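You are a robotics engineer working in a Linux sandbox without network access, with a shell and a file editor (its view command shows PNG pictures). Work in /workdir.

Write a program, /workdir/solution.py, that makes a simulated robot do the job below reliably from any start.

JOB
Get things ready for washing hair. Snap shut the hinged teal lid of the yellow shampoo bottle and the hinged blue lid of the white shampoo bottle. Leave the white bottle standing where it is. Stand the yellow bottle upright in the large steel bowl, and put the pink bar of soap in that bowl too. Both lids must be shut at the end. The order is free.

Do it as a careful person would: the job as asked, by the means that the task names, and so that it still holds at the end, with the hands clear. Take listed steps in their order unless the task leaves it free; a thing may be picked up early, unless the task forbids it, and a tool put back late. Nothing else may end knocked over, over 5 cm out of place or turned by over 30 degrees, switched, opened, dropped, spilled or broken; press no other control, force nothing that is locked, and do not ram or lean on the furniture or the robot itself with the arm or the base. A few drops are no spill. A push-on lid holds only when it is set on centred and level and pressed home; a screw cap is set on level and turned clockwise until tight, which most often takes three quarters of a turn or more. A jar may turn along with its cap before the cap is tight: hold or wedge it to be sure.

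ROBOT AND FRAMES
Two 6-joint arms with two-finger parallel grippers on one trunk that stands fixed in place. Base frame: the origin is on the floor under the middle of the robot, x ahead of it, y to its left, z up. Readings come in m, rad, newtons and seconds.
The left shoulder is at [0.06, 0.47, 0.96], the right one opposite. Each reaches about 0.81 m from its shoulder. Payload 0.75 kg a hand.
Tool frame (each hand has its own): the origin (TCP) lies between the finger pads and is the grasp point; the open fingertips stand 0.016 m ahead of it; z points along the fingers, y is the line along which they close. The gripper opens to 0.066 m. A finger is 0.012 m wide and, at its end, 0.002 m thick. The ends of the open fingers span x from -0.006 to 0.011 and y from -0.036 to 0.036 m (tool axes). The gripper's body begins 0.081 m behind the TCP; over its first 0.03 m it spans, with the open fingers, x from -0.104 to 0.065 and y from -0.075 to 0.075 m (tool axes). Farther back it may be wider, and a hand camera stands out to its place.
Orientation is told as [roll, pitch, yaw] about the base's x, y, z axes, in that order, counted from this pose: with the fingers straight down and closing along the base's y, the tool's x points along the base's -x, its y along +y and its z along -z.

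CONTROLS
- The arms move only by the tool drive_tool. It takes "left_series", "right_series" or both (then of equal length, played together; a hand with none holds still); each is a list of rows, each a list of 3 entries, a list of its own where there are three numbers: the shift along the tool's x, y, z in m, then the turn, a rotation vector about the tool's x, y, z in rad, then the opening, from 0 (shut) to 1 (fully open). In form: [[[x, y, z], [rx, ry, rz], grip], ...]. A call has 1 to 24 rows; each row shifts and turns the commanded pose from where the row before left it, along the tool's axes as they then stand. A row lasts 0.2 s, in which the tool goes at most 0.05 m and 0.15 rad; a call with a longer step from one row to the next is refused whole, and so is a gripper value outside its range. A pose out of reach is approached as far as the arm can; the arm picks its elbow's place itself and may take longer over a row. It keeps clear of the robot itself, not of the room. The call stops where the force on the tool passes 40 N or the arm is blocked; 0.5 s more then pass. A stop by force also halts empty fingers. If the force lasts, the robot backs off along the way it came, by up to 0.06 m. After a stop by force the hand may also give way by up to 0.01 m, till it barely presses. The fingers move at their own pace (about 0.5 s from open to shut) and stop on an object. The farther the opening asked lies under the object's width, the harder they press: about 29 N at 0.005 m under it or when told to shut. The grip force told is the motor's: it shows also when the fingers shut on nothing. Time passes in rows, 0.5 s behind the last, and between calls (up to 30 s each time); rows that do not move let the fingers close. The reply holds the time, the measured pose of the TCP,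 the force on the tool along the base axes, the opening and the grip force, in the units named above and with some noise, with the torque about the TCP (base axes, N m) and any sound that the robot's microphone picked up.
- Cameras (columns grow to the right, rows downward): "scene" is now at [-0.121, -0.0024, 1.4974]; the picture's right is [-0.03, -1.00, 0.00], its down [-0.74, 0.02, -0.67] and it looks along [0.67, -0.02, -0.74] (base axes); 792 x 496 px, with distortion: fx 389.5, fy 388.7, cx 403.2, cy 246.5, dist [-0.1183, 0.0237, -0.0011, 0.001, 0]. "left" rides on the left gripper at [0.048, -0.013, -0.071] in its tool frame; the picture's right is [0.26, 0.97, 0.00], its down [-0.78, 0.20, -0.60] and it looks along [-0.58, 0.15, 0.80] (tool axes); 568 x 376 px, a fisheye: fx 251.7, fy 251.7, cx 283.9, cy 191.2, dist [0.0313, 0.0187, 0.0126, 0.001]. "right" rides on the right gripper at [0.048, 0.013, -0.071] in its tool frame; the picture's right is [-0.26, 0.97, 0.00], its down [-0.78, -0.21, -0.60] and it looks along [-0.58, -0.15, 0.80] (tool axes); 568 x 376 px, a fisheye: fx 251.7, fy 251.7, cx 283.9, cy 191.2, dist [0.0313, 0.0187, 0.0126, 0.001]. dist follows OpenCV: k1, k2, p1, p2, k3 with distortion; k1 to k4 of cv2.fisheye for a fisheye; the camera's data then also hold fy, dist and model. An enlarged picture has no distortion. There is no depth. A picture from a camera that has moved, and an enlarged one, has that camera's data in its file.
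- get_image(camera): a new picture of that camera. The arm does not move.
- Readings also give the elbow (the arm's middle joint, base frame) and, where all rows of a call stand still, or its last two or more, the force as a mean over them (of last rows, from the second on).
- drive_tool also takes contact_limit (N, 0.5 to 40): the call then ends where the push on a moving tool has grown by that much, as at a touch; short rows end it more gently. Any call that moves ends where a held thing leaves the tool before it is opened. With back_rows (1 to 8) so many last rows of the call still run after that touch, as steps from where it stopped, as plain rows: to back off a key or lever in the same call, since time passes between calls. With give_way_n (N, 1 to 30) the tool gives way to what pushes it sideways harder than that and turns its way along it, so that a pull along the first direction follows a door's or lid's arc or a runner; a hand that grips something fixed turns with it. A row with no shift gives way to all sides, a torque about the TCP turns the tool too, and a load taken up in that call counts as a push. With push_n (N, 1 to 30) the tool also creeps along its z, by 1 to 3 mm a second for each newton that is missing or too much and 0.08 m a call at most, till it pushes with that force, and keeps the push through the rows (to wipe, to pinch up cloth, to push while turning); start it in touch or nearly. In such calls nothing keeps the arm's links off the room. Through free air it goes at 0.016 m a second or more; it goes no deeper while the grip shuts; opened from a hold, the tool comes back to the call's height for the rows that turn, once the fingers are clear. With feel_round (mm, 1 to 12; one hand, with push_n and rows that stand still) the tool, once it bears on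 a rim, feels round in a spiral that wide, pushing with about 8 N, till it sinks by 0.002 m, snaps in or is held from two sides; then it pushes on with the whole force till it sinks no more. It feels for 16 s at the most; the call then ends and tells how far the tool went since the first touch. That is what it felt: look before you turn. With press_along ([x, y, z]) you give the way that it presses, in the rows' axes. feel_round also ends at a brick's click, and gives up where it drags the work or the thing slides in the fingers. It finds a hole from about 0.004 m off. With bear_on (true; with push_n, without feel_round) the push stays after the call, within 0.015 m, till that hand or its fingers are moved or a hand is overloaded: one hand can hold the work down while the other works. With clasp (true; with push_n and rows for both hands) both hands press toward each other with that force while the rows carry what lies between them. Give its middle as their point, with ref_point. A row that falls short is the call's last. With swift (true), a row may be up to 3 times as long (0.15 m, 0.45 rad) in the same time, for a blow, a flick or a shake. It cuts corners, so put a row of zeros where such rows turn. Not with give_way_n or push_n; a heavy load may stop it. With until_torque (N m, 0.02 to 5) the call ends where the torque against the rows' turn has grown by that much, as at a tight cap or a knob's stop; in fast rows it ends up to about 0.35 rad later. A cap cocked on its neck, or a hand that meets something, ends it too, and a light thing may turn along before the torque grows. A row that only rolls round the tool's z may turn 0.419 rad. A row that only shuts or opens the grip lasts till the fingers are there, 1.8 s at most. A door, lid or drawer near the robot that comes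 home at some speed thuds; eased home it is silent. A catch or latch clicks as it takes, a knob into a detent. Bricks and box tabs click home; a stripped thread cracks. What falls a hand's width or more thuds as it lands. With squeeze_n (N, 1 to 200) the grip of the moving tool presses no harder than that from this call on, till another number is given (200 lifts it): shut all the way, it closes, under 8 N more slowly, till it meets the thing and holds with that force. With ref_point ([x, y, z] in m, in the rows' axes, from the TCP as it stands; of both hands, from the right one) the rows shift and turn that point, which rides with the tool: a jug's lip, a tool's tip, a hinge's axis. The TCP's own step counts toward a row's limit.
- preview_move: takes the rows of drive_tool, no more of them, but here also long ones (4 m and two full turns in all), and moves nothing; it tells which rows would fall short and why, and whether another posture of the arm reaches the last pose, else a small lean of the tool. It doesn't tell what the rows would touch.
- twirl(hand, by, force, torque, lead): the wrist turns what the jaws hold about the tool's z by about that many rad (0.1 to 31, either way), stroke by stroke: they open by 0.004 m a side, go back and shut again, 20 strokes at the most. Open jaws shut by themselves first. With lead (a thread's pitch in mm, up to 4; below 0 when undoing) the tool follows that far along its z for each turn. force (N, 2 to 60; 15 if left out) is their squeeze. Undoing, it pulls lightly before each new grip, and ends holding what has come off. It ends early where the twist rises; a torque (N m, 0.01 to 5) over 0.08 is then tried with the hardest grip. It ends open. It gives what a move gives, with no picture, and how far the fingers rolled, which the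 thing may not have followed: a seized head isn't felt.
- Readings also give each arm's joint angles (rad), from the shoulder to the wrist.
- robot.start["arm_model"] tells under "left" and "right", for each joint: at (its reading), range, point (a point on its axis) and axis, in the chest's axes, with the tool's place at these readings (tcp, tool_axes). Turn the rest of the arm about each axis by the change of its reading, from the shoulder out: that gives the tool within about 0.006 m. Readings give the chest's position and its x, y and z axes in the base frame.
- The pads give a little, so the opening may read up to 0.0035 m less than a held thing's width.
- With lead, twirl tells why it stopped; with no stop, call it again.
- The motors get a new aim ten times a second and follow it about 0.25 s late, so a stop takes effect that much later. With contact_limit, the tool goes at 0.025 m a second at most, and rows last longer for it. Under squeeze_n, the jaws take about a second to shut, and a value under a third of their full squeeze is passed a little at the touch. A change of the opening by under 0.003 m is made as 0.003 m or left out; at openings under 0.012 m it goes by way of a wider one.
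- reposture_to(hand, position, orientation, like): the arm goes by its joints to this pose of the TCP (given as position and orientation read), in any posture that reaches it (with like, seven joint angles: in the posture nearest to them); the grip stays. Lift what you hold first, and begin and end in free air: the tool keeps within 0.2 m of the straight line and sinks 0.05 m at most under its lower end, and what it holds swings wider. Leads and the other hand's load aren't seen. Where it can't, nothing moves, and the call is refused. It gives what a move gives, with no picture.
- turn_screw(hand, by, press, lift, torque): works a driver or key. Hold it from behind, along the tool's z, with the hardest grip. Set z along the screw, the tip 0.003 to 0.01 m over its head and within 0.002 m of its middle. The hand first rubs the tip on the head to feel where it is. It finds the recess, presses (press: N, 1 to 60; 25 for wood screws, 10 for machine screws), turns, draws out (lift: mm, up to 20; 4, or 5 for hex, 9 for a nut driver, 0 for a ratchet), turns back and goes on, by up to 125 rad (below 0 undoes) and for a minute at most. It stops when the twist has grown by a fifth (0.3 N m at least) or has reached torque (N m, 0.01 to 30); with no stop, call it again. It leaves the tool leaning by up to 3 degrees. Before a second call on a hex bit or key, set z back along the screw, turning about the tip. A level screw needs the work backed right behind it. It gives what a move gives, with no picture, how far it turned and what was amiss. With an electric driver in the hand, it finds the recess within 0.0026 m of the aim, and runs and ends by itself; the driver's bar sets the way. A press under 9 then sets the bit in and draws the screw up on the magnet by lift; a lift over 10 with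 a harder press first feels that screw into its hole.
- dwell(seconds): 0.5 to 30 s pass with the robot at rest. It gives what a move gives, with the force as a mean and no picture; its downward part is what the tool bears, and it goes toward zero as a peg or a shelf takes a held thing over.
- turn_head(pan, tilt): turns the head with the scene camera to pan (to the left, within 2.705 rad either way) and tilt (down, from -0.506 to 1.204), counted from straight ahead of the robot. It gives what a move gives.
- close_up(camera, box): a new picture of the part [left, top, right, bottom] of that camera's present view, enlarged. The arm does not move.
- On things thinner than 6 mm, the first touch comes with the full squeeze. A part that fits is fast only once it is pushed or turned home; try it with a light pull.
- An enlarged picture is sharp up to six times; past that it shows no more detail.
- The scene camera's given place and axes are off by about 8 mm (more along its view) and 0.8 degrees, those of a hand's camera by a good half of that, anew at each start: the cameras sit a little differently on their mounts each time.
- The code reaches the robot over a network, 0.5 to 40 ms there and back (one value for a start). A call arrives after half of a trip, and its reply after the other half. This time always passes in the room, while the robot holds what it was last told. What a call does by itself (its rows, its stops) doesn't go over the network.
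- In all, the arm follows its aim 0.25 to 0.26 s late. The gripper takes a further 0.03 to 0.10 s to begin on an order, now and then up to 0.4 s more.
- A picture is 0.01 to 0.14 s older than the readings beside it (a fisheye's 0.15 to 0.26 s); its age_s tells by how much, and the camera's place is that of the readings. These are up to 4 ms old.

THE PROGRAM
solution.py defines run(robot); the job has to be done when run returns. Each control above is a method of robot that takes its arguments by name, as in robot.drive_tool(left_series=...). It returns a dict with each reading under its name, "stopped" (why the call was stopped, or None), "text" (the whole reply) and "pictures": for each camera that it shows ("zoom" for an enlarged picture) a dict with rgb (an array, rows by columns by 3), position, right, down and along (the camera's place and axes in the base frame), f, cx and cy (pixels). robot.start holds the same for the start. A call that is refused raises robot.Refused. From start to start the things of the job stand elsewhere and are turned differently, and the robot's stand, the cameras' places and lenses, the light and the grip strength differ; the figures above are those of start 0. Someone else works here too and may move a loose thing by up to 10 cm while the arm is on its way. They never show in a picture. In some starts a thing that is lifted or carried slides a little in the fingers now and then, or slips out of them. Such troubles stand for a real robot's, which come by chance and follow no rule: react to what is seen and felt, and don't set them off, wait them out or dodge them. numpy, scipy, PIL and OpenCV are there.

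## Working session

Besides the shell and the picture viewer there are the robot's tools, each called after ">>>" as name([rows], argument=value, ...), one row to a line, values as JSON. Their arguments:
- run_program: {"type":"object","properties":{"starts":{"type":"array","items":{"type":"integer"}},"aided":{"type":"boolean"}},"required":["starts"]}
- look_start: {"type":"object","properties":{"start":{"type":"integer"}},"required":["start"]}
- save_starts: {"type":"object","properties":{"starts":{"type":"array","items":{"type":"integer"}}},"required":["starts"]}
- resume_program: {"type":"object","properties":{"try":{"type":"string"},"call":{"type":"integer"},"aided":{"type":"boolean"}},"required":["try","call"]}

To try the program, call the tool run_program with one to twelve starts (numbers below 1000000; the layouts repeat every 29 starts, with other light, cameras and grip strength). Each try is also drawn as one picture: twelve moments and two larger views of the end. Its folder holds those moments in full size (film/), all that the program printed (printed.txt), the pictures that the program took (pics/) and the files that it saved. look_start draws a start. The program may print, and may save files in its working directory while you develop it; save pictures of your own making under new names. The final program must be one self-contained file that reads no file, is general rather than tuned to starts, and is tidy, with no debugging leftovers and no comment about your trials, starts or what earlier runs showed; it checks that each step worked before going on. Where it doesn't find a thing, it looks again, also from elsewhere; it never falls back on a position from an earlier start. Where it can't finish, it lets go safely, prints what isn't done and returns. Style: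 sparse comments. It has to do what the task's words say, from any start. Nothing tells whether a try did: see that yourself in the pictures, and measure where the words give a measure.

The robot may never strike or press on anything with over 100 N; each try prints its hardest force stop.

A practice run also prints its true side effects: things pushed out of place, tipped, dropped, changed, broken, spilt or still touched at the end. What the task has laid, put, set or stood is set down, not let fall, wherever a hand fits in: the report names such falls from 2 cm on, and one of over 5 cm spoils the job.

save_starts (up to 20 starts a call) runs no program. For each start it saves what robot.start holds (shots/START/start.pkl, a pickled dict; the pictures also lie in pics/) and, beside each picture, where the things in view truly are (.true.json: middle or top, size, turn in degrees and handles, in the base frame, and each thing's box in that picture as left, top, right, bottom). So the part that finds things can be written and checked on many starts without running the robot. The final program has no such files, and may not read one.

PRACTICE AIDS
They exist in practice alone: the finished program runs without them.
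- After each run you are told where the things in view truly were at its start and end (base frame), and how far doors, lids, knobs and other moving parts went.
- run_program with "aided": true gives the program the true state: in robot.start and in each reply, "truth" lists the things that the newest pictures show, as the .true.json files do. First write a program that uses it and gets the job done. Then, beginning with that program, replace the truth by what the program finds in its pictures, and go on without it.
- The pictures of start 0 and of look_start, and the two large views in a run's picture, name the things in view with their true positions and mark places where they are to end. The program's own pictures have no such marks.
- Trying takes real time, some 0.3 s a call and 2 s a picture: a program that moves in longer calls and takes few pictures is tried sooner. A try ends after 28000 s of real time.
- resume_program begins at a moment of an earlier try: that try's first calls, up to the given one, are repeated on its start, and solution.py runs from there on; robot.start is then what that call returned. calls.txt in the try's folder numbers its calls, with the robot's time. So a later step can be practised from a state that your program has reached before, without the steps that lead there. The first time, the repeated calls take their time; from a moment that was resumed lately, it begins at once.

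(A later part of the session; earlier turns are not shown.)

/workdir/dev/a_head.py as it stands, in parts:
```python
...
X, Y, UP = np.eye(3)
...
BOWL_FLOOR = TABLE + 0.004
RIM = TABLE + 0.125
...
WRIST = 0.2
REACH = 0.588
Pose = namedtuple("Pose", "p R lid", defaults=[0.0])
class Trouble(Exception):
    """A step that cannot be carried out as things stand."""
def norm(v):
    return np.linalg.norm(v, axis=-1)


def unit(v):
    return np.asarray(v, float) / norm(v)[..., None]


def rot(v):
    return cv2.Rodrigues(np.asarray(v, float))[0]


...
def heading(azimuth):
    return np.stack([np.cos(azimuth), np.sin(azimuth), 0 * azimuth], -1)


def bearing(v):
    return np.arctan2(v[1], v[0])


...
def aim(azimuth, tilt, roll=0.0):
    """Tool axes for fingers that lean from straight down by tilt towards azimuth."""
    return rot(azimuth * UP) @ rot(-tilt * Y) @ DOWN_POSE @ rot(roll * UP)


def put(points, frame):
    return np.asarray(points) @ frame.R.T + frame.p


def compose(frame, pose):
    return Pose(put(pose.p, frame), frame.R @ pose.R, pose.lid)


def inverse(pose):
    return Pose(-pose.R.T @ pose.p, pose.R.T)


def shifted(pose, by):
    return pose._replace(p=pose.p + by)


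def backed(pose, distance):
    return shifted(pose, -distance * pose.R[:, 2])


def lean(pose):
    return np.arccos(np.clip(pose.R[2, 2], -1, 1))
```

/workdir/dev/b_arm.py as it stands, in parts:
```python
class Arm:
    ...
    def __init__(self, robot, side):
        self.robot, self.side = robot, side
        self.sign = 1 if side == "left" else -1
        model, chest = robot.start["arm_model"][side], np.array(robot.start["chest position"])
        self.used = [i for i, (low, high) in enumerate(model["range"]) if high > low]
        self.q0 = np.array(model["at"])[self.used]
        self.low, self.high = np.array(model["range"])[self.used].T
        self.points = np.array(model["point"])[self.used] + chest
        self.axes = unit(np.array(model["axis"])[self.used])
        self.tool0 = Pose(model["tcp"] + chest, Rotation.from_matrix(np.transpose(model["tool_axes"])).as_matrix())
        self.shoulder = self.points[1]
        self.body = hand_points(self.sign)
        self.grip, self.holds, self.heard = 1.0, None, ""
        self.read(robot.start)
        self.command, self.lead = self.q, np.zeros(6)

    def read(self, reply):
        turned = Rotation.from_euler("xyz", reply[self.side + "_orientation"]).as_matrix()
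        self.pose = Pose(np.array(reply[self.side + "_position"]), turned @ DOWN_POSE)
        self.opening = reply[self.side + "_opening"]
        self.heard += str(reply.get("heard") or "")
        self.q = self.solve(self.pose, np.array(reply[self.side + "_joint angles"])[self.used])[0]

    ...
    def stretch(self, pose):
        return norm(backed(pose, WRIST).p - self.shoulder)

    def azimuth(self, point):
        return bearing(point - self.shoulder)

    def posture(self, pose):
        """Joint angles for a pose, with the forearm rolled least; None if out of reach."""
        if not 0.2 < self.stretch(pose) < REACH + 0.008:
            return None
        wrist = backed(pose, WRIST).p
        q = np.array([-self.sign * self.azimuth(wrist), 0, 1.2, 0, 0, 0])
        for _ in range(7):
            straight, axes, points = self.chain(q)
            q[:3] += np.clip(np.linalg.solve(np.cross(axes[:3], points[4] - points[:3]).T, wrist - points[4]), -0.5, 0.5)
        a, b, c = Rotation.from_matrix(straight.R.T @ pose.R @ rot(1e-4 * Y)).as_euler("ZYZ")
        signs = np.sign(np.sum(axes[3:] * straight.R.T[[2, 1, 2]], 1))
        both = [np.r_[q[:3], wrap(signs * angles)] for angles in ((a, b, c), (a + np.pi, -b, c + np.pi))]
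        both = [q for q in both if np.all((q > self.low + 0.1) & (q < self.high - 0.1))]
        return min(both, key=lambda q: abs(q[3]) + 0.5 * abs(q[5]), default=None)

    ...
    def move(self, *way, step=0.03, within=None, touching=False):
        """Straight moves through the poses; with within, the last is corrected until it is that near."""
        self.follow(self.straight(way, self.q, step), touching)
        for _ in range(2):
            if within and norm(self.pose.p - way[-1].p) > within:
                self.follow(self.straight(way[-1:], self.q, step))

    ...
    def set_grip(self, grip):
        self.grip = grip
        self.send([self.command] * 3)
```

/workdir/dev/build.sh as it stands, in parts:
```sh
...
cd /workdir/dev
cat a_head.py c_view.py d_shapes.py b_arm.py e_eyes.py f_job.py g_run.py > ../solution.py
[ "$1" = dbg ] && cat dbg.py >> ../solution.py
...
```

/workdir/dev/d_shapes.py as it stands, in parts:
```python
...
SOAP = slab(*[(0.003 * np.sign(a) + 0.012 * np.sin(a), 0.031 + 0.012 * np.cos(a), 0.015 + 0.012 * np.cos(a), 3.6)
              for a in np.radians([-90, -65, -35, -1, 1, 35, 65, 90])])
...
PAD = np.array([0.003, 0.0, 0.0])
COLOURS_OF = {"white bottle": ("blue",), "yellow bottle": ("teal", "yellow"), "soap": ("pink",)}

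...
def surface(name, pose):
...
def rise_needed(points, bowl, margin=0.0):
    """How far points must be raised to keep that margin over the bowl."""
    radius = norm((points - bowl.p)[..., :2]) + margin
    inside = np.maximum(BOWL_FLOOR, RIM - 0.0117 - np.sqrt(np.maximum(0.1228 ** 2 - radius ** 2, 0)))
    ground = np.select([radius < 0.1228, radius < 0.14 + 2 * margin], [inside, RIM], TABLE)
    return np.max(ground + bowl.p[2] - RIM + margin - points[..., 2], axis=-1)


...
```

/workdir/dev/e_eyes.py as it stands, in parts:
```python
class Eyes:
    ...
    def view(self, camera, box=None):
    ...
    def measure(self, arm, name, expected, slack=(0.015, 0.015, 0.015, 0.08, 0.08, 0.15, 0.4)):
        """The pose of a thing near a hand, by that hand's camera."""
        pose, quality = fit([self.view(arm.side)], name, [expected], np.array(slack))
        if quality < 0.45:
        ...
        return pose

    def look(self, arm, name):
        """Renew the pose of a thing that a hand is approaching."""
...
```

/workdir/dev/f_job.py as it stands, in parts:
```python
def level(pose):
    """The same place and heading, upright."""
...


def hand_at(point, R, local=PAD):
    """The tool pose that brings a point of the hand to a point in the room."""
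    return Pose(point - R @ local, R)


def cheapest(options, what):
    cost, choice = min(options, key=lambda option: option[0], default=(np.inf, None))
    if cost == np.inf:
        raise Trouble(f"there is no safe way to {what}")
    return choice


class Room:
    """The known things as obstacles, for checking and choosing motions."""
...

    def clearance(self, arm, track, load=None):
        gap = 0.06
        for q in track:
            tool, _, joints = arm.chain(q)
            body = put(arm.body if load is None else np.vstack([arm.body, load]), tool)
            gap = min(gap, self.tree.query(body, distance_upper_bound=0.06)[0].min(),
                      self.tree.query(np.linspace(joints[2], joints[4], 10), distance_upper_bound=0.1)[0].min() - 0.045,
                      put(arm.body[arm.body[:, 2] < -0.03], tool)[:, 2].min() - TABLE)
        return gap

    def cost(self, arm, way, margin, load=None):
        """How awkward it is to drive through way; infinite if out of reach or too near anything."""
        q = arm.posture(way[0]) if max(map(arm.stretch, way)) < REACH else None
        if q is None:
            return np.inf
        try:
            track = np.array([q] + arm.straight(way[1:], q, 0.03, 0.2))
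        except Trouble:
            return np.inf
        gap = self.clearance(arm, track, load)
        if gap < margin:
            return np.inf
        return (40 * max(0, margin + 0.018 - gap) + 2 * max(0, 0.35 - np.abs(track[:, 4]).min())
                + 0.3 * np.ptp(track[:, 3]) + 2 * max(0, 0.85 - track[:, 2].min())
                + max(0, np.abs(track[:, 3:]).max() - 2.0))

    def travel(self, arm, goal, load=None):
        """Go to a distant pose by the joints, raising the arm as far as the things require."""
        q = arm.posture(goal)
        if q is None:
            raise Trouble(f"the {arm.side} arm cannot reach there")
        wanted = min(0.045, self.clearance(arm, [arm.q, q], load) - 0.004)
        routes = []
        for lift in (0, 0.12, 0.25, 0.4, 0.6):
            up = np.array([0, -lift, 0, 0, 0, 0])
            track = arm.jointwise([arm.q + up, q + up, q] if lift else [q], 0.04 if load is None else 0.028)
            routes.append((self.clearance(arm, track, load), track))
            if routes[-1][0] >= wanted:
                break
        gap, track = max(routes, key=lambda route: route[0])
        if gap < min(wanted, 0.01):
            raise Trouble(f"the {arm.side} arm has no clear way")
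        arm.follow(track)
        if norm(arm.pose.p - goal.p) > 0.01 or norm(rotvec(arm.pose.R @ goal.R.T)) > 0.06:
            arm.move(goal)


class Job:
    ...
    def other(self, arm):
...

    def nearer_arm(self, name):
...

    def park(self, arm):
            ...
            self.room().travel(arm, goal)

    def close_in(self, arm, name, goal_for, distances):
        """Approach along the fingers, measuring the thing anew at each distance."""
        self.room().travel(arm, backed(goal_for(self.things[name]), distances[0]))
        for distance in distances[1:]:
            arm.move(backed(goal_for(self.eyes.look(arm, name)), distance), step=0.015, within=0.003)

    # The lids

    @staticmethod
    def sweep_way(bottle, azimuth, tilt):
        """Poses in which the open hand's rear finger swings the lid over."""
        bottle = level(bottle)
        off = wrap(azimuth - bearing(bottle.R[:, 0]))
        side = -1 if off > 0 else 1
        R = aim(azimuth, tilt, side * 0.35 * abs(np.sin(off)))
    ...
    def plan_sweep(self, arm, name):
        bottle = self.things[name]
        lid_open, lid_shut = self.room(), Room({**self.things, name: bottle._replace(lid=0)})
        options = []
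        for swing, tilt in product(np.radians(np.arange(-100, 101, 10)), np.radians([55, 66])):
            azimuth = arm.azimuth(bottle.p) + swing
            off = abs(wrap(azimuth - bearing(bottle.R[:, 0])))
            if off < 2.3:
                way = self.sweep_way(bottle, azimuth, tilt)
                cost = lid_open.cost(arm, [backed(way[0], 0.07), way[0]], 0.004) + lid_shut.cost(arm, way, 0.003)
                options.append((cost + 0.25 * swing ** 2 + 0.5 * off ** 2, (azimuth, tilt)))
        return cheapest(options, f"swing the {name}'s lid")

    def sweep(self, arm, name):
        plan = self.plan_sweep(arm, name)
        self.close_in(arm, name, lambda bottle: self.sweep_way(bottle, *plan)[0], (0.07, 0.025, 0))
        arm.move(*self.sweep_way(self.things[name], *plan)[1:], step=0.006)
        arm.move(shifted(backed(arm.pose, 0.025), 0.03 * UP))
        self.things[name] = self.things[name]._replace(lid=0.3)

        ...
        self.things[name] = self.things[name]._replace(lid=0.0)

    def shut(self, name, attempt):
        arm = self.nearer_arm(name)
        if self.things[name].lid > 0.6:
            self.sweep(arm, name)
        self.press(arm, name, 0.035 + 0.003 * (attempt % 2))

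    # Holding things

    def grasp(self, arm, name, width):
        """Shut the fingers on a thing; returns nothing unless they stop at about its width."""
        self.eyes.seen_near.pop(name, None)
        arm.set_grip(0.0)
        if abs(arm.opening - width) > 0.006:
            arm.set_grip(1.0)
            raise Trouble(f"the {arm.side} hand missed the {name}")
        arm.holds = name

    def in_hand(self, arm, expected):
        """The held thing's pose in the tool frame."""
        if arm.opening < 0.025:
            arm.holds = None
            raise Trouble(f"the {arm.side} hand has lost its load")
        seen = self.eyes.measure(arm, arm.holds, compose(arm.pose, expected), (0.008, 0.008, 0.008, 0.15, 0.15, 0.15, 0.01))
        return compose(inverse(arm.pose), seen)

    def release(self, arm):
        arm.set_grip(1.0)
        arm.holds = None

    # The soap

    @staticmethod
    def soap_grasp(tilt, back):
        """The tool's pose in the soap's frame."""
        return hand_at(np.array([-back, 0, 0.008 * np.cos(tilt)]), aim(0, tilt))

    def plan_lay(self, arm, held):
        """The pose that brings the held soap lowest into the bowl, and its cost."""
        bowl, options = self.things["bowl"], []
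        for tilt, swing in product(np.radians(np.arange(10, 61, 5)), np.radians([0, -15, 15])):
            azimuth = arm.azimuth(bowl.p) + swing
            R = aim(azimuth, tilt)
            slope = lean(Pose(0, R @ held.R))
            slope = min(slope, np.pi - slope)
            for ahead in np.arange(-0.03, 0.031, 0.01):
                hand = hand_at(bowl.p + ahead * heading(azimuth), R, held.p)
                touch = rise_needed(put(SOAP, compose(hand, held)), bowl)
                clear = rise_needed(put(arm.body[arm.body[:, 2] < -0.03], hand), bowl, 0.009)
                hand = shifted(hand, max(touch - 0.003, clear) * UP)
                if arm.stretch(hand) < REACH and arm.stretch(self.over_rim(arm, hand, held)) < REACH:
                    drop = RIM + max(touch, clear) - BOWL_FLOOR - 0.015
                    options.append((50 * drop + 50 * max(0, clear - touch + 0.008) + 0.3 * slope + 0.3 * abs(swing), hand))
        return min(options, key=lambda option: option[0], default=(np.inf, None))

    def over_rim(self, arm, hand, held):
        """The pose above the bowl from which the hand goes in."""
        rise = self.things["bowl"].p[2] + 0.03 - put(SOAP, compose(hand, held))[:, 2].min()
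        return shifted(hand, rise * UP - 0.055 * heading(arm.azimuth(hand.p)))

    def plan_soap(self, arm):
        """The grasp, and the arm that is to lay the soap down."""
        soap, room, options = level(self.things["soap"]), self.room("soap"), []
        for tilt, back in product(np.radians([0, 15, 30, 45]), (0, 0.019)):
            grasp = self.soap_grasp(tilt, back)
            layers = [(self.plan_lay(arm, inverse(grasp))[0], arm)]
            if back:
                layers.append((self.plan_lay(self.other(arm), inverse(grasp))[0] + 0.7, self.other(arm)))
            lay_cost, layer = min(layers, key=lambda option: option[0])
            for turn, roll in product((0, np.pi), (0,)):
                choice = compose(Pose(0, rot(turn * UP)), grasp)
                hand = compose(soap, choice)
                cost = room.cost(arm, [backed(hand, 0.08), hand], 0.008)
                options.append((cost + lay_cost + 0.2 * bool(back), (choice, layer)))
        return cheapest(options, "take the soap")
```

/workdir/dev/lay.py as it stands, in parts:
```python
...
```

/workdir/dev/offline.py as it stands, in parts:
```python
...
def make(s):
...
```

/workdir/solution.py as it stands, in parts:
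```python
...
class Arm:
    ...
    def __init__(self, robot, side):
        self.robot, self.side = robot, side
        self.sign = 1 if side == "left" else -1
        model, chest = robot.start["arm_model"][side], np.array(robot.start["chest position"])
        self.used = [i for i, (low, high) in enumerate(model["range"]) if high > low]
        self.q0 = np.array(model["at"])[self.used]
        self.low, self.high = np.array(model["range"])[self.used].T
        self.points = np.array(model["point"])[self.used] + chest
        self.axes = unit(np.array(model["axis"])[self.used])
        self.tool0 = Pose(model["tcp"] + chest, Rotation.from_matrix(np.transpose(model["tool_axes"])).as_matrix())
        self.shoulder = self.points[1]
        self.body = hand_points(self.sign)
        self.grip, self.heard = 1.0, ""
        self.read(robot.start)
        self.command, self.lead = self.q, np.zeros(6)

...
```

```bash
cd /workdir/dev; cat > t2.py <<'E'
exec(open('/workdir/dev/offline.py').read())
for s in (24,28,18):
    job = make(s); T=job.things; arm=job.left
    for n in ('white bottle','yellow bottle'): T[n]=T[n]._replace(lid=0)
    print(s, {k:(v.p[:2].round(3), int(np.degrees(bearing(v.R[:,0])))) for k,v in T.items()}, 'az', np.degrees(arm.azimuth(T['soap'].p)))
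    soap=level(T['soap'])
    rooms={k:Room({k:T[k]}) for k in ('bowl','yellow bottle')}
    for tilt in (-30,-15,0,15,30,45,60):
        out=[]
        for turn in (0,np.pi):
            hand=compose(soap,compose(Pose(0,rot(turn*UP)),job.soap_grasp(np.radians(tilt),0)))
            q=arm.posture(hand)
            out.append(f'st {arm.stretch(hand):.3f} '+(f'q {q[3:].round(1)} '+' '.join(f'{k[0]} {r.clearance(arm,[q])*1e3:.0f}' for k,r in rooms.items()) if q is not None else 'none'))
        print('  ',tilt,' | '.join(out))
E
python t2.py
```

```text
24 {'bowl': (array([ 0.504, -0.022]), 0), 'white bottle': (array([ 0.53, -0.24]), 0), 'yellow bottle': (array([0.422, 0.316]), -96), 'soap': (array([0.447, 0.203]), -84)} az -34.60958803285568
   -30 st 0.549 q [-0.3  1.7 -0.7] b 2 y 42 | st 0.419 q [0.7 0.8 1.7] b 42 y -43
   -15 st 0.518 q [-0.2  1.4 -0.7] b 2 y 49 | st 0.449 q [0.3 0.9 2. ] b 51 y -8
   0 st 0.485 q [-0.   1.2 -0.9] b 2 y 26 | st 0.482 q [-0.   1.1  2.3] b 43 y 1
   15 st 0.453 q [ 0.3  0.9 -1.1] b 29 y -3 | st 0.514 q [-0.2  1.4  2.4] b 28 y 8
   30 st 0.422 q [ 0.6  0.8 -1.5] b 42 y -42 | st 0.545 q [-0.3  1.7  2.4] b 4 y 42
   45 st 0.398 q [ 1.1  0.8 -1.9] b 29 y -36 | st 0.573 q [-0.5  1.9  2.4] b 2 y 29
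   60 st 0.381 q [-1.7 -1.   0.8] b 2 y -8 | st 0.596 none
28 {'bowl': (array([ 0.555, -0.069]), 0), 'white bottle': (array([ 0.58, -0.29]), 0), 'yellow bottle': (array([0.611, 0.288]), -20), 'soap': (array([0.565, 0.174]), -141)} az -30.379708238214853
   -30 st 0.564 q [-0.5  1.3 -1.6] b 11 y 42 | st 0.635 none
   -15 st 0.578 q [-0.3  1.4 -1.8] b 19 y 37 | st 0.616 none
   0 st 0.595 q [-0.   1.6 -1.9] b 35 y 18 | st 0.597 none
   15 st 0.614 none | st 0.580 q [-0.3  1.4  1.3] b 21 y 8
   30 st 0.632 none | st 0.565 q [-0.5  1.3  1.5] b 13 y 37
   45 st 0.650 none | st 0.555 q [-0.8  1.3  1.7] b 7 y 29
   60 st 0.666 none | st 0.549 q [-1.1  1.3  1.9] b 2 y 2
18 {'bowl': (array([ 0.602, -0.018]), 0), 'white bottle': (array([ 0.63, -0.24]), 0), 'yellow bottle': (array([0.634, 0.277]), -85), 'soap': (array([0.487, 0.325]), -114)} az -18.756380398970034
   -30 st 0.461 q [-0.6  1.2 -1.2] b 42 y 42 | st 0.479 q [0.5 1.3 1.1] b 42 y 42
   -15 st 0.461 q [-0.3  1.1 -1.4] b 51 y 43 | st 0.471 q [0.3 1.2 1.2] b 51 y 43
   0 st 0.465 q [-0.   1.1 -1.7] b 58 y 43 | st 0.465 q [-0.   1.1  1.5] b 58 y 43
   15 st 0.470 q [ 0.3  1.2 -1.9] b 51 y 43 | st 0.462 q [-0.3  1.1  1.7] b 51 y 43
   30 st 0.478 q [ 0.5  1.3 -2.1] b 42 y 42 | st 0.461 q [-0.6  1.2  2. ] b 42 y 42
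   45 st 0.487 q [ 0.7  1.4 -2.2] b 29 y 29 | st 0.463 q [-0.8  1.3  2.1] b 29 y 29
   60 st 0.497 q [ 0.9  1.6 -2.3] b 2 y 2 | st 0.468 q [-1.   1.4  2.3] b 2 y 2
```

```bash
cd /workdir/dev; python - <<'E'
s=open('f_job.py').read()
old=s[s.index("    def close_in"):s.index("    # The lids")]
new='''    def close_in(self, arm, name, way_for):
        """Approach a thing pose by pose, measuring it anew before each move."""
        way = way_for(self.things[name])
        self.room().travel(arm, way[0])
        for i in range(1, len(way)):
            arm.move(way_for(self.eyes.look(arm, name))[i], step=0.015, within=0.003)

'''
s=s.replace(old,new)
s=s.replace("""        self.close_in(arm, name, lambda bottle: self.sweep_way(bottle, *plan)[0], (0.07, 0.025, 0))
""","""        self.close_in(arm, name, lambda bottle: approach(self.sweep_way(bottle, *plan)[0]))
""")
s=s.replace("lid_open.cost(arm, [backed(way[0], 0.07), way[0]], 0.004)","lid_open.cost(arm, approach(way[0]), 0.004)")
s=s.replace('''def cheapest(''','''def approach(goal, steep=0.0):
    """Poses that lead to a goal along the fingers or, with steep, more from above."""
    back = unit(steep * UP - (1 - steep) * goal.R[:, 2])
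    return [shifted(goal, distance * back) for distance in (0.075, 0.03, 0)]


def cheapest(''')
old=s[s.index("    def plan_soap"):]
new='''    def plan_soap(self, arm):
        """The grasp, how steeply to approach it, and whether the other arm is to take the soap over."""
        soap, room, options = level(self.things["soap"]), self.room("soap"), []
        handed = self.plan_takeover(self.other(arm))[0] + 0.9
        for tilt, back in product(np.radians(np.arange(-15, 46, 7.5)), (0, 0.019)):
            grasp = self.soap_grasp(tilt, back)
            lay_cost, hand_over = min((self.plan_lay(arm, inverse(grasp))[0], False), (handed if back else np.inf, True))
            for turn, steep in product((0, np.pi), (0, 1)):
                choice = compose(Pose(0, rot(turn * UP)), grasp)
                cost = room.cost(arm, approach(compose(soap, choice), steep), 0.006)
                options.append((cost + lay_cost + 10 * back + 0.1 * steep, (choice, steep, hand_over)))
        return cheapest(options, "take the soap")

    def plan_takeover(self, arm):
        """The cost of laying the soap down, and the grasp that suits it best."""
        grasps = [self.soap_grasp(tilt, 0.019) for tilt in np.radians([15, 25, 35, 45])]
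        return min(((self.plan_lay(arm, inverse(grasp))[0], grasp) for grasp in grasps), key=lambda option: option[0])
'''
s=s.replace(old,new)
s=s.replace("np.arange(-0.03, 0.031, 0.01)","np.arange(-0.02, 0.051, 0.01)")
s=s.replace("product(np.radians(np.arange(10, 61, 5)), np.radians([0, -15, 15]))","product(np.radians(np.arange(10, 56, 4)), np.radians([0]))")
open('f_job.py','w').write(s)
E
cat > t_soap.py <<'E'
exec(open('/workdir/dev/offline.py').read())
rows=[]
for s in range(29):
    job = make(s); t0 = time.time(); bowl = job.things['bowl']
    for n in ('white bottle','yellow bottle'): job.things[n]=job.things[n]._replace(lid=0)
    D=[norm((bowl.p-a.shoulder)[:2]) for a in job.arms]
    try:
        g, steep, over = job.plan_soap(job.left); layer = job.right if over else job.left
        held = inverse(job.plan_takeover(layer)[1] if over else g)
        c, hand = job.plan_lay(layer, held); sp = compose(hand, held)
        gap = -rise_needed(put(SOAP, sp), bowl); G = compose(level(job.things['soap']), g)
        q = job.left.posture(G); cl = job.room('soap').clearance(job.left, [job.left.posture(p) for p in approach(G, steep)])
        rows.append((D[0], f'{s:2d} D {D[0]:.3f} {D[1]:.3f} t1 {np.degrees(np.arcsin(-g.R[2,0])):.0f} steep {steep} back {norm(g.p[:2])*1e3:.0f} q {np.round(q[3:],1)} cl {cl*1e3:.0f} {layer.side} cost {c:.2f} t2 {np.degrees(np.arccos(-hand.R[2,2])):.0f} drop {(sp.p[2]-.869)*1e3:.0f} gap {gap*1e3:.0f} r {(sp.p-bowl.p)@heading(layer.azimuth(bowl.p))*1e3:.0f} slope {np.degrees(lean(sp)):.0f} {time.time()-t0:.1f}s'))
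    except Trouble as t: rows.append((D[0], f'{s} D {D} {t}'))
for r in sorted(rows): print(r[1])
E
python t_soap.py
```

```text
 7 D 0.614 0.667 t1 22 steep 0 back 3 q [-0.5  0.6  1.2] cl 27 left cost 0.02 t2 22 drop -3 gap -3 r 0 slope 0 1.1s
26 D 0.621 0.635 t1 30 steep 0 back 16 q [-0.2  0.4  0.3] cl 9 left cost 0.13 t2 26 drop -1 gap -3 r 20 slope 4 0.7s
 8 D 0.623 0.694 t1 30 steep 0 back 3 q [ 0.8  0.7 -1.6] cl 42 left cost 0.00 t2 30 drop -3 gap -3 r 10 slope 0 0.7s
19 D 0.630 0.711 t1 30 steep 0 back 3 q [ 0.7  0.7 -1.5] cl 29 left cost 0.00 t2 30 drop -3 gap -3 r 10 slope 0 1.0s
23 D 0.633 0.617 t1 22 steep 0 back 3 q [-0.5  1.   1.9] cl 42 left cost 0.02 t2 22 drop -3 gap -3 r 0 slope 0 0.9s
17 D 0.644 0.692 t1 22 steep 0 back 3 q [ 0.3  0.6 -0.6] cl 31 left cost 0.02 t2 22 drop -3 gap -3 r 0 slope 0 0.9s
 2 D 0.647 0.542 t1 30 steep 0 back 3 q [ 0.7  0.8 -1.8] cl 42 left cost 0.00 t2 30 drop -3 gap -3 r 10 slope 0 1.0s
16 D 0.657 0.532 t1 30 steep 0 back 3 q [ 0.7  0.9 -1.8] cl 42 left cost 0.00 t2 30 drop -3 gap -3 r 10 slope 0 0.8s
14 D 0.658 0.658 t1 30 steep 0 back 3 q [-0.6  0.8  1.2] cl 16 left cost 0.00 t2 30 drop -3 gap -3 r 10 slope 0 0.6s
15 D 0.658 0.658 t1 30 steep 0 back 3 q [ 0.6  1.2 -1.9] cl 20 left cost 0.00 t2 30 drop -3 gap -3 r 10 slope 0 1.0s
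12 D 0.658 0.573 t1 15 steep 1 back 3 q [ 0.2  1.1 -1. ] cl 28 left cost 0.30 t2 22 drop 1 gap -3 r -10 slope 7 0.6s
 0 D 0.662 0.655 t1 30 steep 0 back 3 q [-0.6  0.8  1.4] cl 28 left cost 0.00 t2 30 drop -3 gap -3 r 10 slope 0 0.7s
20 D 0.662 0.458 t1 15 steep 0 back 3 q [ 0.3  0.9 -1.1] cl 28 left cost 0.34 t2 26 drop 3 gap -3 r 0 slope 11 0.8s
24 D 0.663 0.631 t1 7 steep 0 back 3 q [ 0.1  1.  -1. ] cl 12 left cost 0.58 t2 26 drop 7 gap -3 r 0 slope 18 0.7s
 6 D 0.671 0.658 t1 30 steep 0 back 3 q [ 0.5  0.4 -0.8] cl 42 left cost 0.13 t2 34 drop -1 gap -3 r 20 slope 4 0.9s
10 D 0.672 0.583 t1 30 steep 0 back 3 q [ 0.2  0.4 -0.3] cl 42 left cost 0.13 t2 34 drop -1 gap -3 r 20 slope 4 0.8s
11 D 0.675 0.569 t1 30 steep 0 back 3 q [-0.5  0.4  0.8] cl 42 left cost 0.25 t2 38 drop 1 gap -3 r 20 slope 8 0.7s
 3 D 0.676 0.618 t1 30 steep 0 back 3 q [ 0.1  0.4 -0.1] cl 42 left cost 0.25 t2 38 drop 1 gap -3 r 20 slope 8 0.8s
 9 D 0.680 0.639 t1 38 steep 0 back 2 q [-0.8  0.7  1.5] cl 22 left cost 0.09 t2 38 drop -3 gap -3 r 20 slope 0 0.6s
27 D 0.696 0.614 t1 -0 steep 0 back 16 q [-0.   1.2 -2. ] cl 43 right cost 0.03 t2 14 drop -2 gap -3 r 0 slope 1 1.1s
25 D 0.706 0.639 t1 -0 steep 0 back 16 q [-0.   1.2 -1.1] cl 39 right cost 0.03 t2 14 drop -2 gap -3 r 0 slope 1 0.9s
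 1 D 0.710 0.605 t1 22 steep 0 back 16 q [ 0.4  0.7 -0.9] cl 32 right cost 0.03 t2 14 drop -2 gap -3 r -0 slope 1 0.8s
13 D 0.728 0.583 t1 -0 steep 0 back 16 q [-0.   1.2 -1.7] cl 41 right cost 0.03 t2 14 drop -2 gap -3 r 0 slope 1 0.9s
21 D 0.728 0.661 t1 7 steep 0 back 16 q [-0.1  1.1  0.9] cl 26 right cost 0.03 t2 26 drop -2 gap -3 r 20 slope 1 0.7s
18 D 0.729 0.706 t1 -0 steep 0 back 16 q [-0.   1.1 -1.7] cl 43 right cost 3.59 t2 50 drop 36 gap 27 r 40 slope 5 1.0s
28 D 0.732 0.637 t1 22 steep 0 back 3 q [-0.4  1.3  1.4] cl 10 left cost 6.90 t2 54 drop 71 gap 55 r 10 slope 32 0.4s
 4 D 0.737 0.606 t1 -15 steep 0 back 16 q [0.3 1.1 1.9] cl 26 right cost 0.03 t2 14 drop -2 gap -3 r 0 slope 1 0.8s
 5 D 0.737 0.416 t1 -0 steep 0 back 16 q [-0.   1.1  0.2] cl 52 right cost 0.03 t2 14 drop -2 gap -3 r 0 slope 1 1.0s
22 D 0.758 0.623 t1 -0 steep 0 back 16 q [-0.   1.3 -1.3] cl 39 right cost 0.03 t2 14 drop -2 gap -3 r 0 slope 1 0.8s
```

```bash
cd /workdir/dev; cat > t2.py <<'E'
exec(open('/workdir/dev/offline.py').read())
job = make(18); arm=job.right; bowl=job.things['bowl']; print(arm.shoulder, arm.points, arm.tool0.p)
az=arm.azimuth(bowl.p); B=arm.body[arm.body[:,2]<-.03]
for tilt in (38,42,44,46,48,50,54):
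    R=aim(az,np.radians(tilt)); out=[]
    for r in (-.01,0,.01,.02,.03,.04):
        hand=Pose(bowl.p+r*heading(az),R); P=put(B,hand)
        each=rise_needed(P[:,None],bowl,.007); c=each.max(); h=shifted(hand,c*UP)
        out.append(f'{h.p[2]:.3f} st {arm.stretch(h):.3f} {(B[each.argmax()]*1e3).round().astype(int)}')
    print(tilt,' | '.join(out))
E
python t2.py
```

```text
[ 0.06 -0.47  0.96] [[ 0.06  -0.47   0.912]
 [ 0.06  -0.47   0.96 ]
 [ 0.017 -0.47   1.263]
 [ 0.207 -0.47   1.327]
 [ 0.301 -0.47   1.358]
 [ 0.301 -0.47   1.254]] [ 0.3   -0.47   1.159]
38 0.929 st 0.587 [ 68  23 -78] | 0.913 st 0.593 [  30  -75 -111] | 0.882 st 0.598 [  35  -40 -154] | 0.869 st 0.606 [ 68  23 -78] | 0.859 st 0.615 [ 68  23 -78] | 0.852 st 0.625 [ 68  23 -78]
42 0.944 st 0.577 [ 68  23 -78] | 0.927 st 0.583 [  30  -75 -101] | 0.891 st 0.587 [  35  -40 -154] | 0.891 st 0.597 [  35  -40 -154] | 0.878 st 0.606 [  35  -40 -171] | 0.865 st 0.614 [  35  -40 -189]
44 0.955 st 0.574 [ 56  23 -91] | 0.930 st 0.578 [  30  -75 -101] | 0.923 st 0.587 [  30  -75 -111] | 0.895 st 0.592 [  35  -40 -154] | 0.883 st 0.601 [  35  -40 -171] | 0.871 st 0.609 [  35  -40 -189]
46 0.959 st 0.569 [ 68  23 -78] | 0.933 st 0.573 [  30  -75 -101] | 0.926 st 0.581 [  30  -75 -111] | 0.900 st 0.587 [  35  -40 -154] | 0.888 st 0.596 [  35  -40 -171] | 0.876 st 0.604 [  35  -40 -189]
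48 0.966 st 0.565 [ 68  23 -78] | 0.937 st 0.568 [  30  -75 -101] | 0.930 st 0.577 [  30  -75 -111] | 0.905 st 0.582 [  35  -40 -154] | 0.893 st 0.591 [  35  -40 -171] | 0.893 st 0.601 [  35  -40 -171]
50 0.969 st 0.560 [ 68  23 -78] | 0.946 st 0.564 [ 30 -75 -91] | 0.934 st 0.572 [  30  -75 -111] | 0.910 st 0.578 [  35  -40 -154] | 0.910 st 0.588 [  35  -40 -154] | 0.899 st 0.596 [  35  -40 -171]
54 0.974 st 0.550 [ 56   3 -91] | 0.953 st 0.555 [ 30 -75 -91] | 0.947 st 0.564 [  30  -75 -101] | 0.930 st 0.571 [  35  -40 -137] | 0.920 st 0.579 [  35  -40 -154] | 0.910 st 0.588 [  35  -40 -171]
```

```bash
cd /workdir/dev; python - <<'E'
s=open('b_arm.py').read()
s=s.replace('self.grip, self.holds, self.heard = 1.0, None, ""','self.grip, self.heard = 1.0, ""\n        self.holds, self.held = None, None')
s=s.replace('''    def posture(self''','''    def reachable(self, pose):
        """The pose, drawn in level towards the shoulder if it lies too far out."""
        wrist = backed(pose, WRIST).p - self.shoulder
        excess = norm(wrist[:2]) - np.sqrt((REACH - 0.001) ** 2 - wrist[2] ** 2)
        return shifted(pose, -max(0, excess) * heading(bearing(wrist)))

    def posture(self''')
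open('b_arm.py','w').write(s)

s=open('f_job.py').read()
s=s.replace('''    def clearance(self, arm, track, load=None):
        gap = 0.06
''','''    def clearance(self, arm, track):
        gap = 0.06
        points = np.vstack([arm.body, surface(arm.holds, arm.held)[::5]]) if arm.holds else arm.body
''')
s=s.replace('''            body = put(arm.body if load is None else np.vstack([arm.body, load]), tool)
            gap = min(gap, self.tree.query(body, distance''','''            gap = min(gap, self.tree.query(put(points, tool), distance''')
s=s.replace("def cost(self, arm, way, margin, load=None)","def cost(self, arm, way, margin)").replace("self.clearance(arm, track, load)","self.clearance(arm, track)")
s=s.replace("def travel(self, arm, goal, load=None)","def travel(self, arm, goal)").replace("[arm.q, q], load)","[arm.q, q])").replace("0.04 if load is None else 0.028","0.028 if arm.holds else 0.04")
old=s[s.index("    # Holding things"):]
new='''    # Holding things

    def grasp(self, arm, name):
        arm.set_grip(0.0)
        if abs(arm.opening - GRIP_WIDTH[name]) > 0.006:
            arm.set_grip(1.0)
            raise Trouble(f"the {arm.side} hand missed the {name}")
        arm.holds, arm.held = name, compose(inverse(arm.pose), self.things.pop(name))
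        self.eyes.seen_near.pop(name, None)

    def check_hold(self, arm):
        """Make sure that the thing is still in the hand, and measure how it sits there."""
        if arm.opening < 0.025:
            raise Trouble(f"the {arm.holds} has slipped out of the {arm.side} hand")
        seen = self.eyes.measure(arm, arm.holds, compose(arm.pose, arm.held), (0.008,) * 3 + (0.12,) * 3 + (0.01,))
        arm.held = compose(inverse(arm.pose), seen)

    def release(self, arm):
        arm.set_grip(1.0)
        self.things[arm.holds] = compose(arm.pose, arm.held)
        arm.holds = None

    # The soap

    @staticmethod
    def soap_grasp(tilt, back):
        """The tool's pose in the soap's frame."""
        return hand_at(np.array([-back, 0, 0.008 * np.cos(tilt)]), aim(0, tilt))

    def plan_lay(self, arm, held):
        """The cost and the pose of bringing the held soap as low into the bowl as the hand allows."""
        bowl, options = self.things["bowl"], [(np.inf, None)]
        azimuth = arm.azimuth(bowl.p)
        offsets = np.arange(-0.02, 0.041, 0.004)[:, None] * heading(azimuth)
        for tilt in np.radians(np.arange(10, 56, 3)):
            hand = Pose(bowl.p, aim(azimuth, tilt))
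            soap = compose(hand, held)
            touch = rise_needed(put(SOAP, soap) + offsets[:, None], bowl)
            clear = rise_needed(put(arm.body[arm.body[:, 2] < -0.03], hand) + offsets[:, None], bowl, 0.008)
            for offset, low, free in zip(offsets, touch, clear):
                goal = shifted(hand, offset + max(low - 0.003, free) * UP)
                if arm.stretch(goal) < REACH - 0.001:
                    drop = soap.p[2] + max(low, free) - (bowl.p[2] - RIM + BOWL_FLOOR + 0.015)
                    options.append((50 * drop + 25 * max(0, free - low + 0.016) + 0.3 * abs(soap.R[2, 0]), goal))
        return min(options, key=lambda option: option[0])

    def plan_takeover(self, arm):
        """The cost of laying the soap down, and the grasp at one end that suits it best."""
        grasps = [self.soap_grasp(tilt, 0.019) for tilt in np.radians([20, 30, 40, 50, 60, 70])]
        return min(((self.plan_lay(arm, inverse(grasp))[0], grasp) for grasp in grasps), key=lambda option: option[0])

    def plan_soap(self, arm):
        """The grasp, how steeply to approach it, and whether the other arm is to take the soap over."""
        soap, room, options = level(self.things["soap"]), self.room("soap"), []
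        handed = self.plan_takeover(self.other(arm))[0] + 0.9
        for tilt, back in product(np.radians(np.arange(-15, 46, 7.5)), (0, 0.019, -0.019)):
            grasp = self.soap_grasp(tilt, back)
            lay_cost, hand_over = min((self.plan_lay(arm, inverse(grasp))[0], False), (handed if back else np.inf, True))
            for turn, steep in product((0, np.pi), (0, 1)):
                choice = compose(Pose(0, rot(turn * UP)), grasp)
                cost = room.cost(arm, approach(compose(soap, choice), steep), 0.006)
                options.append((cost + lay_cost + 10 * abs(back) + 0.2 * (back * tilt < 0) + 0.1 * steep,
                                (choice, steep, hand_over)))
        return cheapest(options, "take the soap")

    def plan_meeting(self, giver, taker):
        """Where the giver holds the soap out over the bowl, and the taker's grasp of it."""
        room, options, grasp = self.room(), [], self.plan_takeover(taker)[1]
        place = np.array([min(self.things["bowl"].p[0], 0.53), 0, 1.14])
        for flip in (X, Y, UP, 0 * UP):
            choice = compose(Pose(0, rot(np.pi * flip)), grasp)
            taking = compose(giver.held, choice)
            gap = cKDTree(giver.body).query(put(taker.body, taking))[0].min()
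            if gap < 0.005 or taking.R[2, 2] > 0:
                continue
            for azimuth, roll in product(np.radians(np.arange(50, 111, 10)), (-np.pi / 2, np.pi / 2)):
                give = hand_at(place, aim(-giver.sign * azimuth, np.pi / 2, roll), giver.held.p)
                cost = room.cost(giver, approach(give), 0.02) + room.cost(taker, approach(compose(give, taking)), 0.02)
                options.append((cost + abs(azimuth - 1.4) * 0.3 - 40 * gap, (give, choice)))
        return cheapest(options, "hand the soap over")

    def hand_over(self, giver, taker):
        give, grasp = self.plan_meeting(giver, taker)
        self.room().travel(giver, give)
        self.check_hold(giver)
        self.things["soap"] = compose(giver.pose, giver.held)
        self.close_in(taker, "soap", lambda soap: approach(compose(soap, grasp)))
        self.grasp(taker, "soap")
        giver.set_grip(1.0)
        giver.holds = None
        giver.move(backed(giver.pose, 0.08), step=0.015)
        self.park(giver)
        self.check_hold(taker)

    def lay_soap(self, arm):
        def way():
            goal = cheapest([self.plan_lay(arm, arm.held)], "lay the soap into the bowl")
            top = self.things["bowl"].p[2] + 0.03 - put(SOAP, compose(goal, arm.held))[:, 2].min()
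            return [arm.reachable(shifted(goal, rise * UP)) for rise in (top, 0.6 * top, 0.025, 0)]

        self.room().travel(arm, way()[0])
        self.check_hold(arm)
        poses = way()
        arm.move(*poses[:2], step=0.02)
        self.check_hold(arm)
        arm.move(poses[2], step=0.02)
        arm.move(poses[3], step=0.007, touching=True)
        self.release(arm)
        arm.move(*poses[2:0:-1], step=0.015)
        self.eyes.view(arm.side)
        arm.move(poses[0])
        self.eyes.view(arm.side)

    def move_soap(self):
        arm = self.nearer_arm("soap")
        grasp, steep, hand_over = self.plan_soap(arm)
        self.close_in(arm, "soap", lambda soap: approach(compose(level(soap), grasp), steep))
        self.grasp(arm, "soap")
        arm.move(approach(arm.pose, steep)[0], step=0.015)
        self.check_hold(arm)
        if hand_over:
            self.hand_over(arm, self.other(arm))
            arm = self.other(arm)
        self.lay_soap(arm)
        self.park(arm)


'''
s=s.replace(old,new)
open('f_job.py','w').write(s)
s=open('d_shapes.py').read()
s=s.replace('COLOURS_OF =','GRIP_WIDTH = {"soap": 0.053, "yellow bottle": 0.04}\nCOLOURS_OF =')
open('d_shapes.py','w').write(s)
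E
cat > t_soap.py <<'E'
exec(open('/workdir/dev/offline.py').read())
rows=[]
for s in range(29):
    job = make(s); t0 = time.time(); bowl = job.things['bowl']
    for n in ('white bottle','yellow bottle'): job.things[n]=job.things[n]._replace(lid=0)
    D=[norm((bowl.p-a.shoulder)[:2]) for a in job.arms]
    try:
        g, steep, over = job.plan_soap(job.left); layer = job.right if over else job.left
        held = inverse(job.plan_takeover(layer)[1] if over else g)
        c, hand = job.plan_lay(layer, held); sp = compose(hand, held)
        gap = -rise_needed(put(SOAP, sp), bowl); G = compose(level(job.things['soap']), g)
        q = job.left.posture(G); cl = job.room('soap').clearance(job.left, [job.left.posture(p) for p in approach(G, steep)]); m = ''
        if over:
            job.left.holds, job.left.held = 'soap', inverse(g); job.things.pop('soap')
            give, ch = job.plan_meeting(job.left, job.right); tk = compose(job.left.held, ch)
            m = f'| tr {np.degrees(np.arccos(-held.R[2,2])):.0f} az {np.degrees(bearing(give.R[:,2])):.0f} {np.degrees(bearing(compose(give,tk).R[:,2])):.0f} ql {job.left.posture(give)[3:].round(1)} qr {job.right.posture(compose(give,tk))[3:].round(1)} gap {cKDTree(job.left.body).query(put(job.right.body, tk))[0].min()*1e3:.0f}'
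        rows.append((D[0], f'{s:2d} D {D[0]:.3f} {D[1]:.3f} t1 {np.degrees(np.arcsin(-g.R[2,0])):.0f} st {steep} back {norm(g.p[:2])*1e3:.0f} cl {cl*1e3:.0f} {layer.side[0]} c {c:.2f} t2 {np.degrees(np.arccos(-hand.R[2,2])):.0f} drop {(sp.p[2]-.869)*1e3:.0f} gap {gap*1e3:.0f} r {(sp.p-bowl.p)@heading(layer.azimuth(bowl.p))*1e3:.0f} sl {np.degrees(lean(sp)):.0f} {time.time()-t0:.1f}s {m}'))
    except Trouble as t: rows.append((D[0], f'{s} D {D} {t}'))
for r in sorted(rows)[8:]: print(r[1])
E
python t_soap.py
```

```text
14 D 0.658 0.658 t1 30 st 0 back 3 cl 16 l c 0.03 t2 31 drop -2 gap -3 r 14 sl 1 0.9s 
15 D 0.658 0.658 t1 30 st 0 back 3 cl 20 l c 0.03 t2 31 drop -2 gap -3 r 14 sl 1 1.5s 
12 D 0.658 0.573 t1 15 st 1 back 3 cl 28 l c 0.31 t2 25 drop 2 gap -3 r -1 sl 10 0.8s 
 0 D 0.662 0.655 t1 30 st 0 back 3 cl 28 l c 0.03 t2 31 drop -2 gap -3 r 14 sl 1 1.1s 
20 D 0.662 0.458 t1 15 st 0 back 3 cl 28 l c 0.31 t2 25 drop 2 gap -3 r -1 sl 10 1.1s 
24 D 0.663 0.631 t1 30 st 1 back 22 cl 20 l c 0.03 t2 31 drop -2 gap -3 r -5 sl 1 1.1s 
 6 D 0.671 0.658 t1 30 st 0 back 3 cl 42 l c 0.10 t2 31 drop -2 gap -3 r 10 sl 1 1.2s 
10 D 0.672 0.583 t1 30 st 0 back 3 cl 42 l c 0.13 t2 34 drop -1 gap -3 r 18 sl 4 1.1s 
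11 D 0.675 0.569 t1 30 st 0 back 3 cl 42 l c 0.21 t2 34 drop -1 gap -3 r 14 sl 4 1.0s 
 3 D 0.676 0.618 t1 30 st 0 back 3 cl 42 l c 0.21 t2 34 drop -1 gap -3 r 14 sl 4 1.2s 
 9 D 0.680 0.639 t1 38 st 0 back 2 cl 22 l c 0.21 t2 37 drop -3 gap -3 r 18 sl 0 0.9s 
27 D 0.696 0.614 t1 22 st 0 back 3 cl 38 l c 0.96 t2 40 drop 9 gap 0 r 12 sl 18 1.5s 
25 D 0.706 0.639 t1 -0 st 0 back 16 cl 39 r c 0.03 t2 19 drop -2 gap -3 r 8 sl 1 1.5s | tr 20 az -80 80 ql [-1.5 -0.9 -0.1] qr [ 1.7  0.9 -0.2] gap 18
1 D [np.float64(0.7098577463125975), np.float64(0.6053676734018756)] there is no safe way to hand the soap over
13 D 0.728 0.583 t1 -0 st 0 back 22 cl 58 r c 0.03 t2 19 drop -2 gap -3 r 8 sl 1 1.6s | tr 20 az -80 80 ql [ 1.7  0.9 -0.2] qr [ 1.8  0.8 -0.3] gap 18
21 D 0.728 0.661 t1 7 st 0 back 16 cl 26 r c 0.12 t2 28 drop -1 gap -3 r 24 sl 2 1.2s | tr 30 az -80 78 ql [-1.5 -0.9 -0.1] qr [ 1.8  0.8 -0.3] gap 17
18 D 0.729 0.706 t1 -0 st 0 back 22 cl 43 r c 1.62 t2 46 drop 20 gap 5 r 30 sl 24 1.6s | tr 70 az -80 30 ql [ 1.6  0.9 -0.1] qr [ 1.  -0.5  0.6] gap 14
28 D 0.732 0.637 t1 30 st 1 back 22 cl 20 r c 0.03 t2 19 drop -2 gap -3 r 8 sl 1 0.8s | tr 20 az -80 50 ql [ 1.6  0.9 -0.1] qr [-0.4 -0.3  1.9] gap 11
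 4 D 0.737 0.606 t1 -7 st 0 back 22 cl 46 r c 0.03 t2 19 drop -2 gap -3 r 8 sl 1 1.2s | tr 20 az -80 88 ql [ 1.6  0.9 -0.1] qr [ 1.6  1.  -0.1] gap 19
 5 D 0.737 0.416 t1 -0 st 0 back 16 cl 52 r c 0.03 t2 19 drop -2 gap -3 r 8 sl 1 1.6s | tr 20 az -90 110 ql [ 1.9  0.9 -0.5] qr [-1.5 -1.3 -0.2] gap 18
22 D 0.758 0.623 t1 -0 st 0 back 16 cl 39 r c 0.03 t2 19 drop -2 gap -3 r 8 sl 1 1.2s | tr 20 az -80 80 ql [-1.5 -0.9 -0.1] qr [ 1.7  0.9 -0.2] gap 18
```

```bash
cd /workdir/dev; cat > t2.py <<'E'
exec(open('/workdir/dev/offline.py').read())
job = make(1); T=job.things
for n in ('white bottle','yellow bottle'): T[n]=T[n]._replace(lid=0)
print({k:(v.p[:2].round(3)) for k,v in T.items()})
g, steep, over = job.plan_soap(job.left); print(g, over)
giver,taker=job.arms; giver.holds, giver.held = 'soap', inverse(g); T.pop('soap'); grasp=job.plan_takeover(taker)[1]; room=job.room()
for flip in (X,Y,UP,0*UP):
    choice = compose(Pose(0, rot(np.pi * flip)), grasp); taking = compose(giver.held, choice)
    print(flip, cKDTree(giver.body).query(put(taker.body, taking))[0].min(), taking.R[2,2])
    if taking.R[2,2]<0:
      for azimuth, roll in product(np.radians([60,80,100]), (-np.pi / 2, np.pi / 2)):
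        give = hand_at(np.array([.53,0,1.14]), aim(-giver.sign * azimuth, np.pi / 2, roll), giver.held.p); tk=compose(give,taking)
        print('  ',round(azimuth,2), round(roll,1), room.cost(giver, approach(give), 0.02), room.cost(taker, approach(tk), 0.02), giver.stretch(give), taker.stretch(tk))
E
python t2.py
```

```text
{'bowl': array([ 0.517, -0.073]), 'white bottle': array([ 0.58, -0.29]), 'yellow bottle': array([0.55 , 0.191]), 'soap': array([0.463, 0.258])}
Pose(p=array([-0.016,  0.   ,  0.009]), R=array([[-0.924,  0.   ,  0.383],
       [ 0.   ,  1.   ,  0.   ],
       [-0.383,  0.   , -0.924]]), lid=0.0) True
[1. 0. 0.] 0.000936427087256657 -0.7372773368101241
   1.05 -1.6 0.5208404890955964 0.010493656639099758 0.4913136987016889 0.521355750168393
   1.05 1.6 0.02258100988156042 inf 0.4994590680243201 0.8158570068341897
   1.4 -1.6 0.7111833088449918 0.4184540060360962 0.5275082006417904 0.48918230217898817
   1.4 1.6 inf inf 0.5441962235975424 0.7571662745966433
   1.75 -1.6 inf 0.05085007085198242 0.5868097884844262 0.4905537455154122
   1.75 1.6 inf inf 0.6081838732969542 0.6888755488466738
[0. 1. 0.] 0.01775179257519174 -0.9990482215818578
   1.05 -1.6 0.5208404890955964 inf 0.4913136987016889 0.6710115165295334
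   1.05 1.6 0.02258100988156042 inf 0.4994590680243201 0.6653307602772488
   1.4 -1.6 0.7111833088449918 inf 0.5275082006417904 0.6001431672121668
   1.4 1.6 inf inf 0.5441962235975424 0.5947548431818627
   1.75 -1.6 inf 0.014707433915369593 0.5868097884844262 0.5379259484148058
   1.75 1.6 inf 0.008437322142151071 0.6081838732969542 0.5337184119328063
[0. 0. 1.] 0.001177252453404692 0.7372773368101241
[0. 0. 0.] 0.00024056908575789392 0.9990482215818578
```

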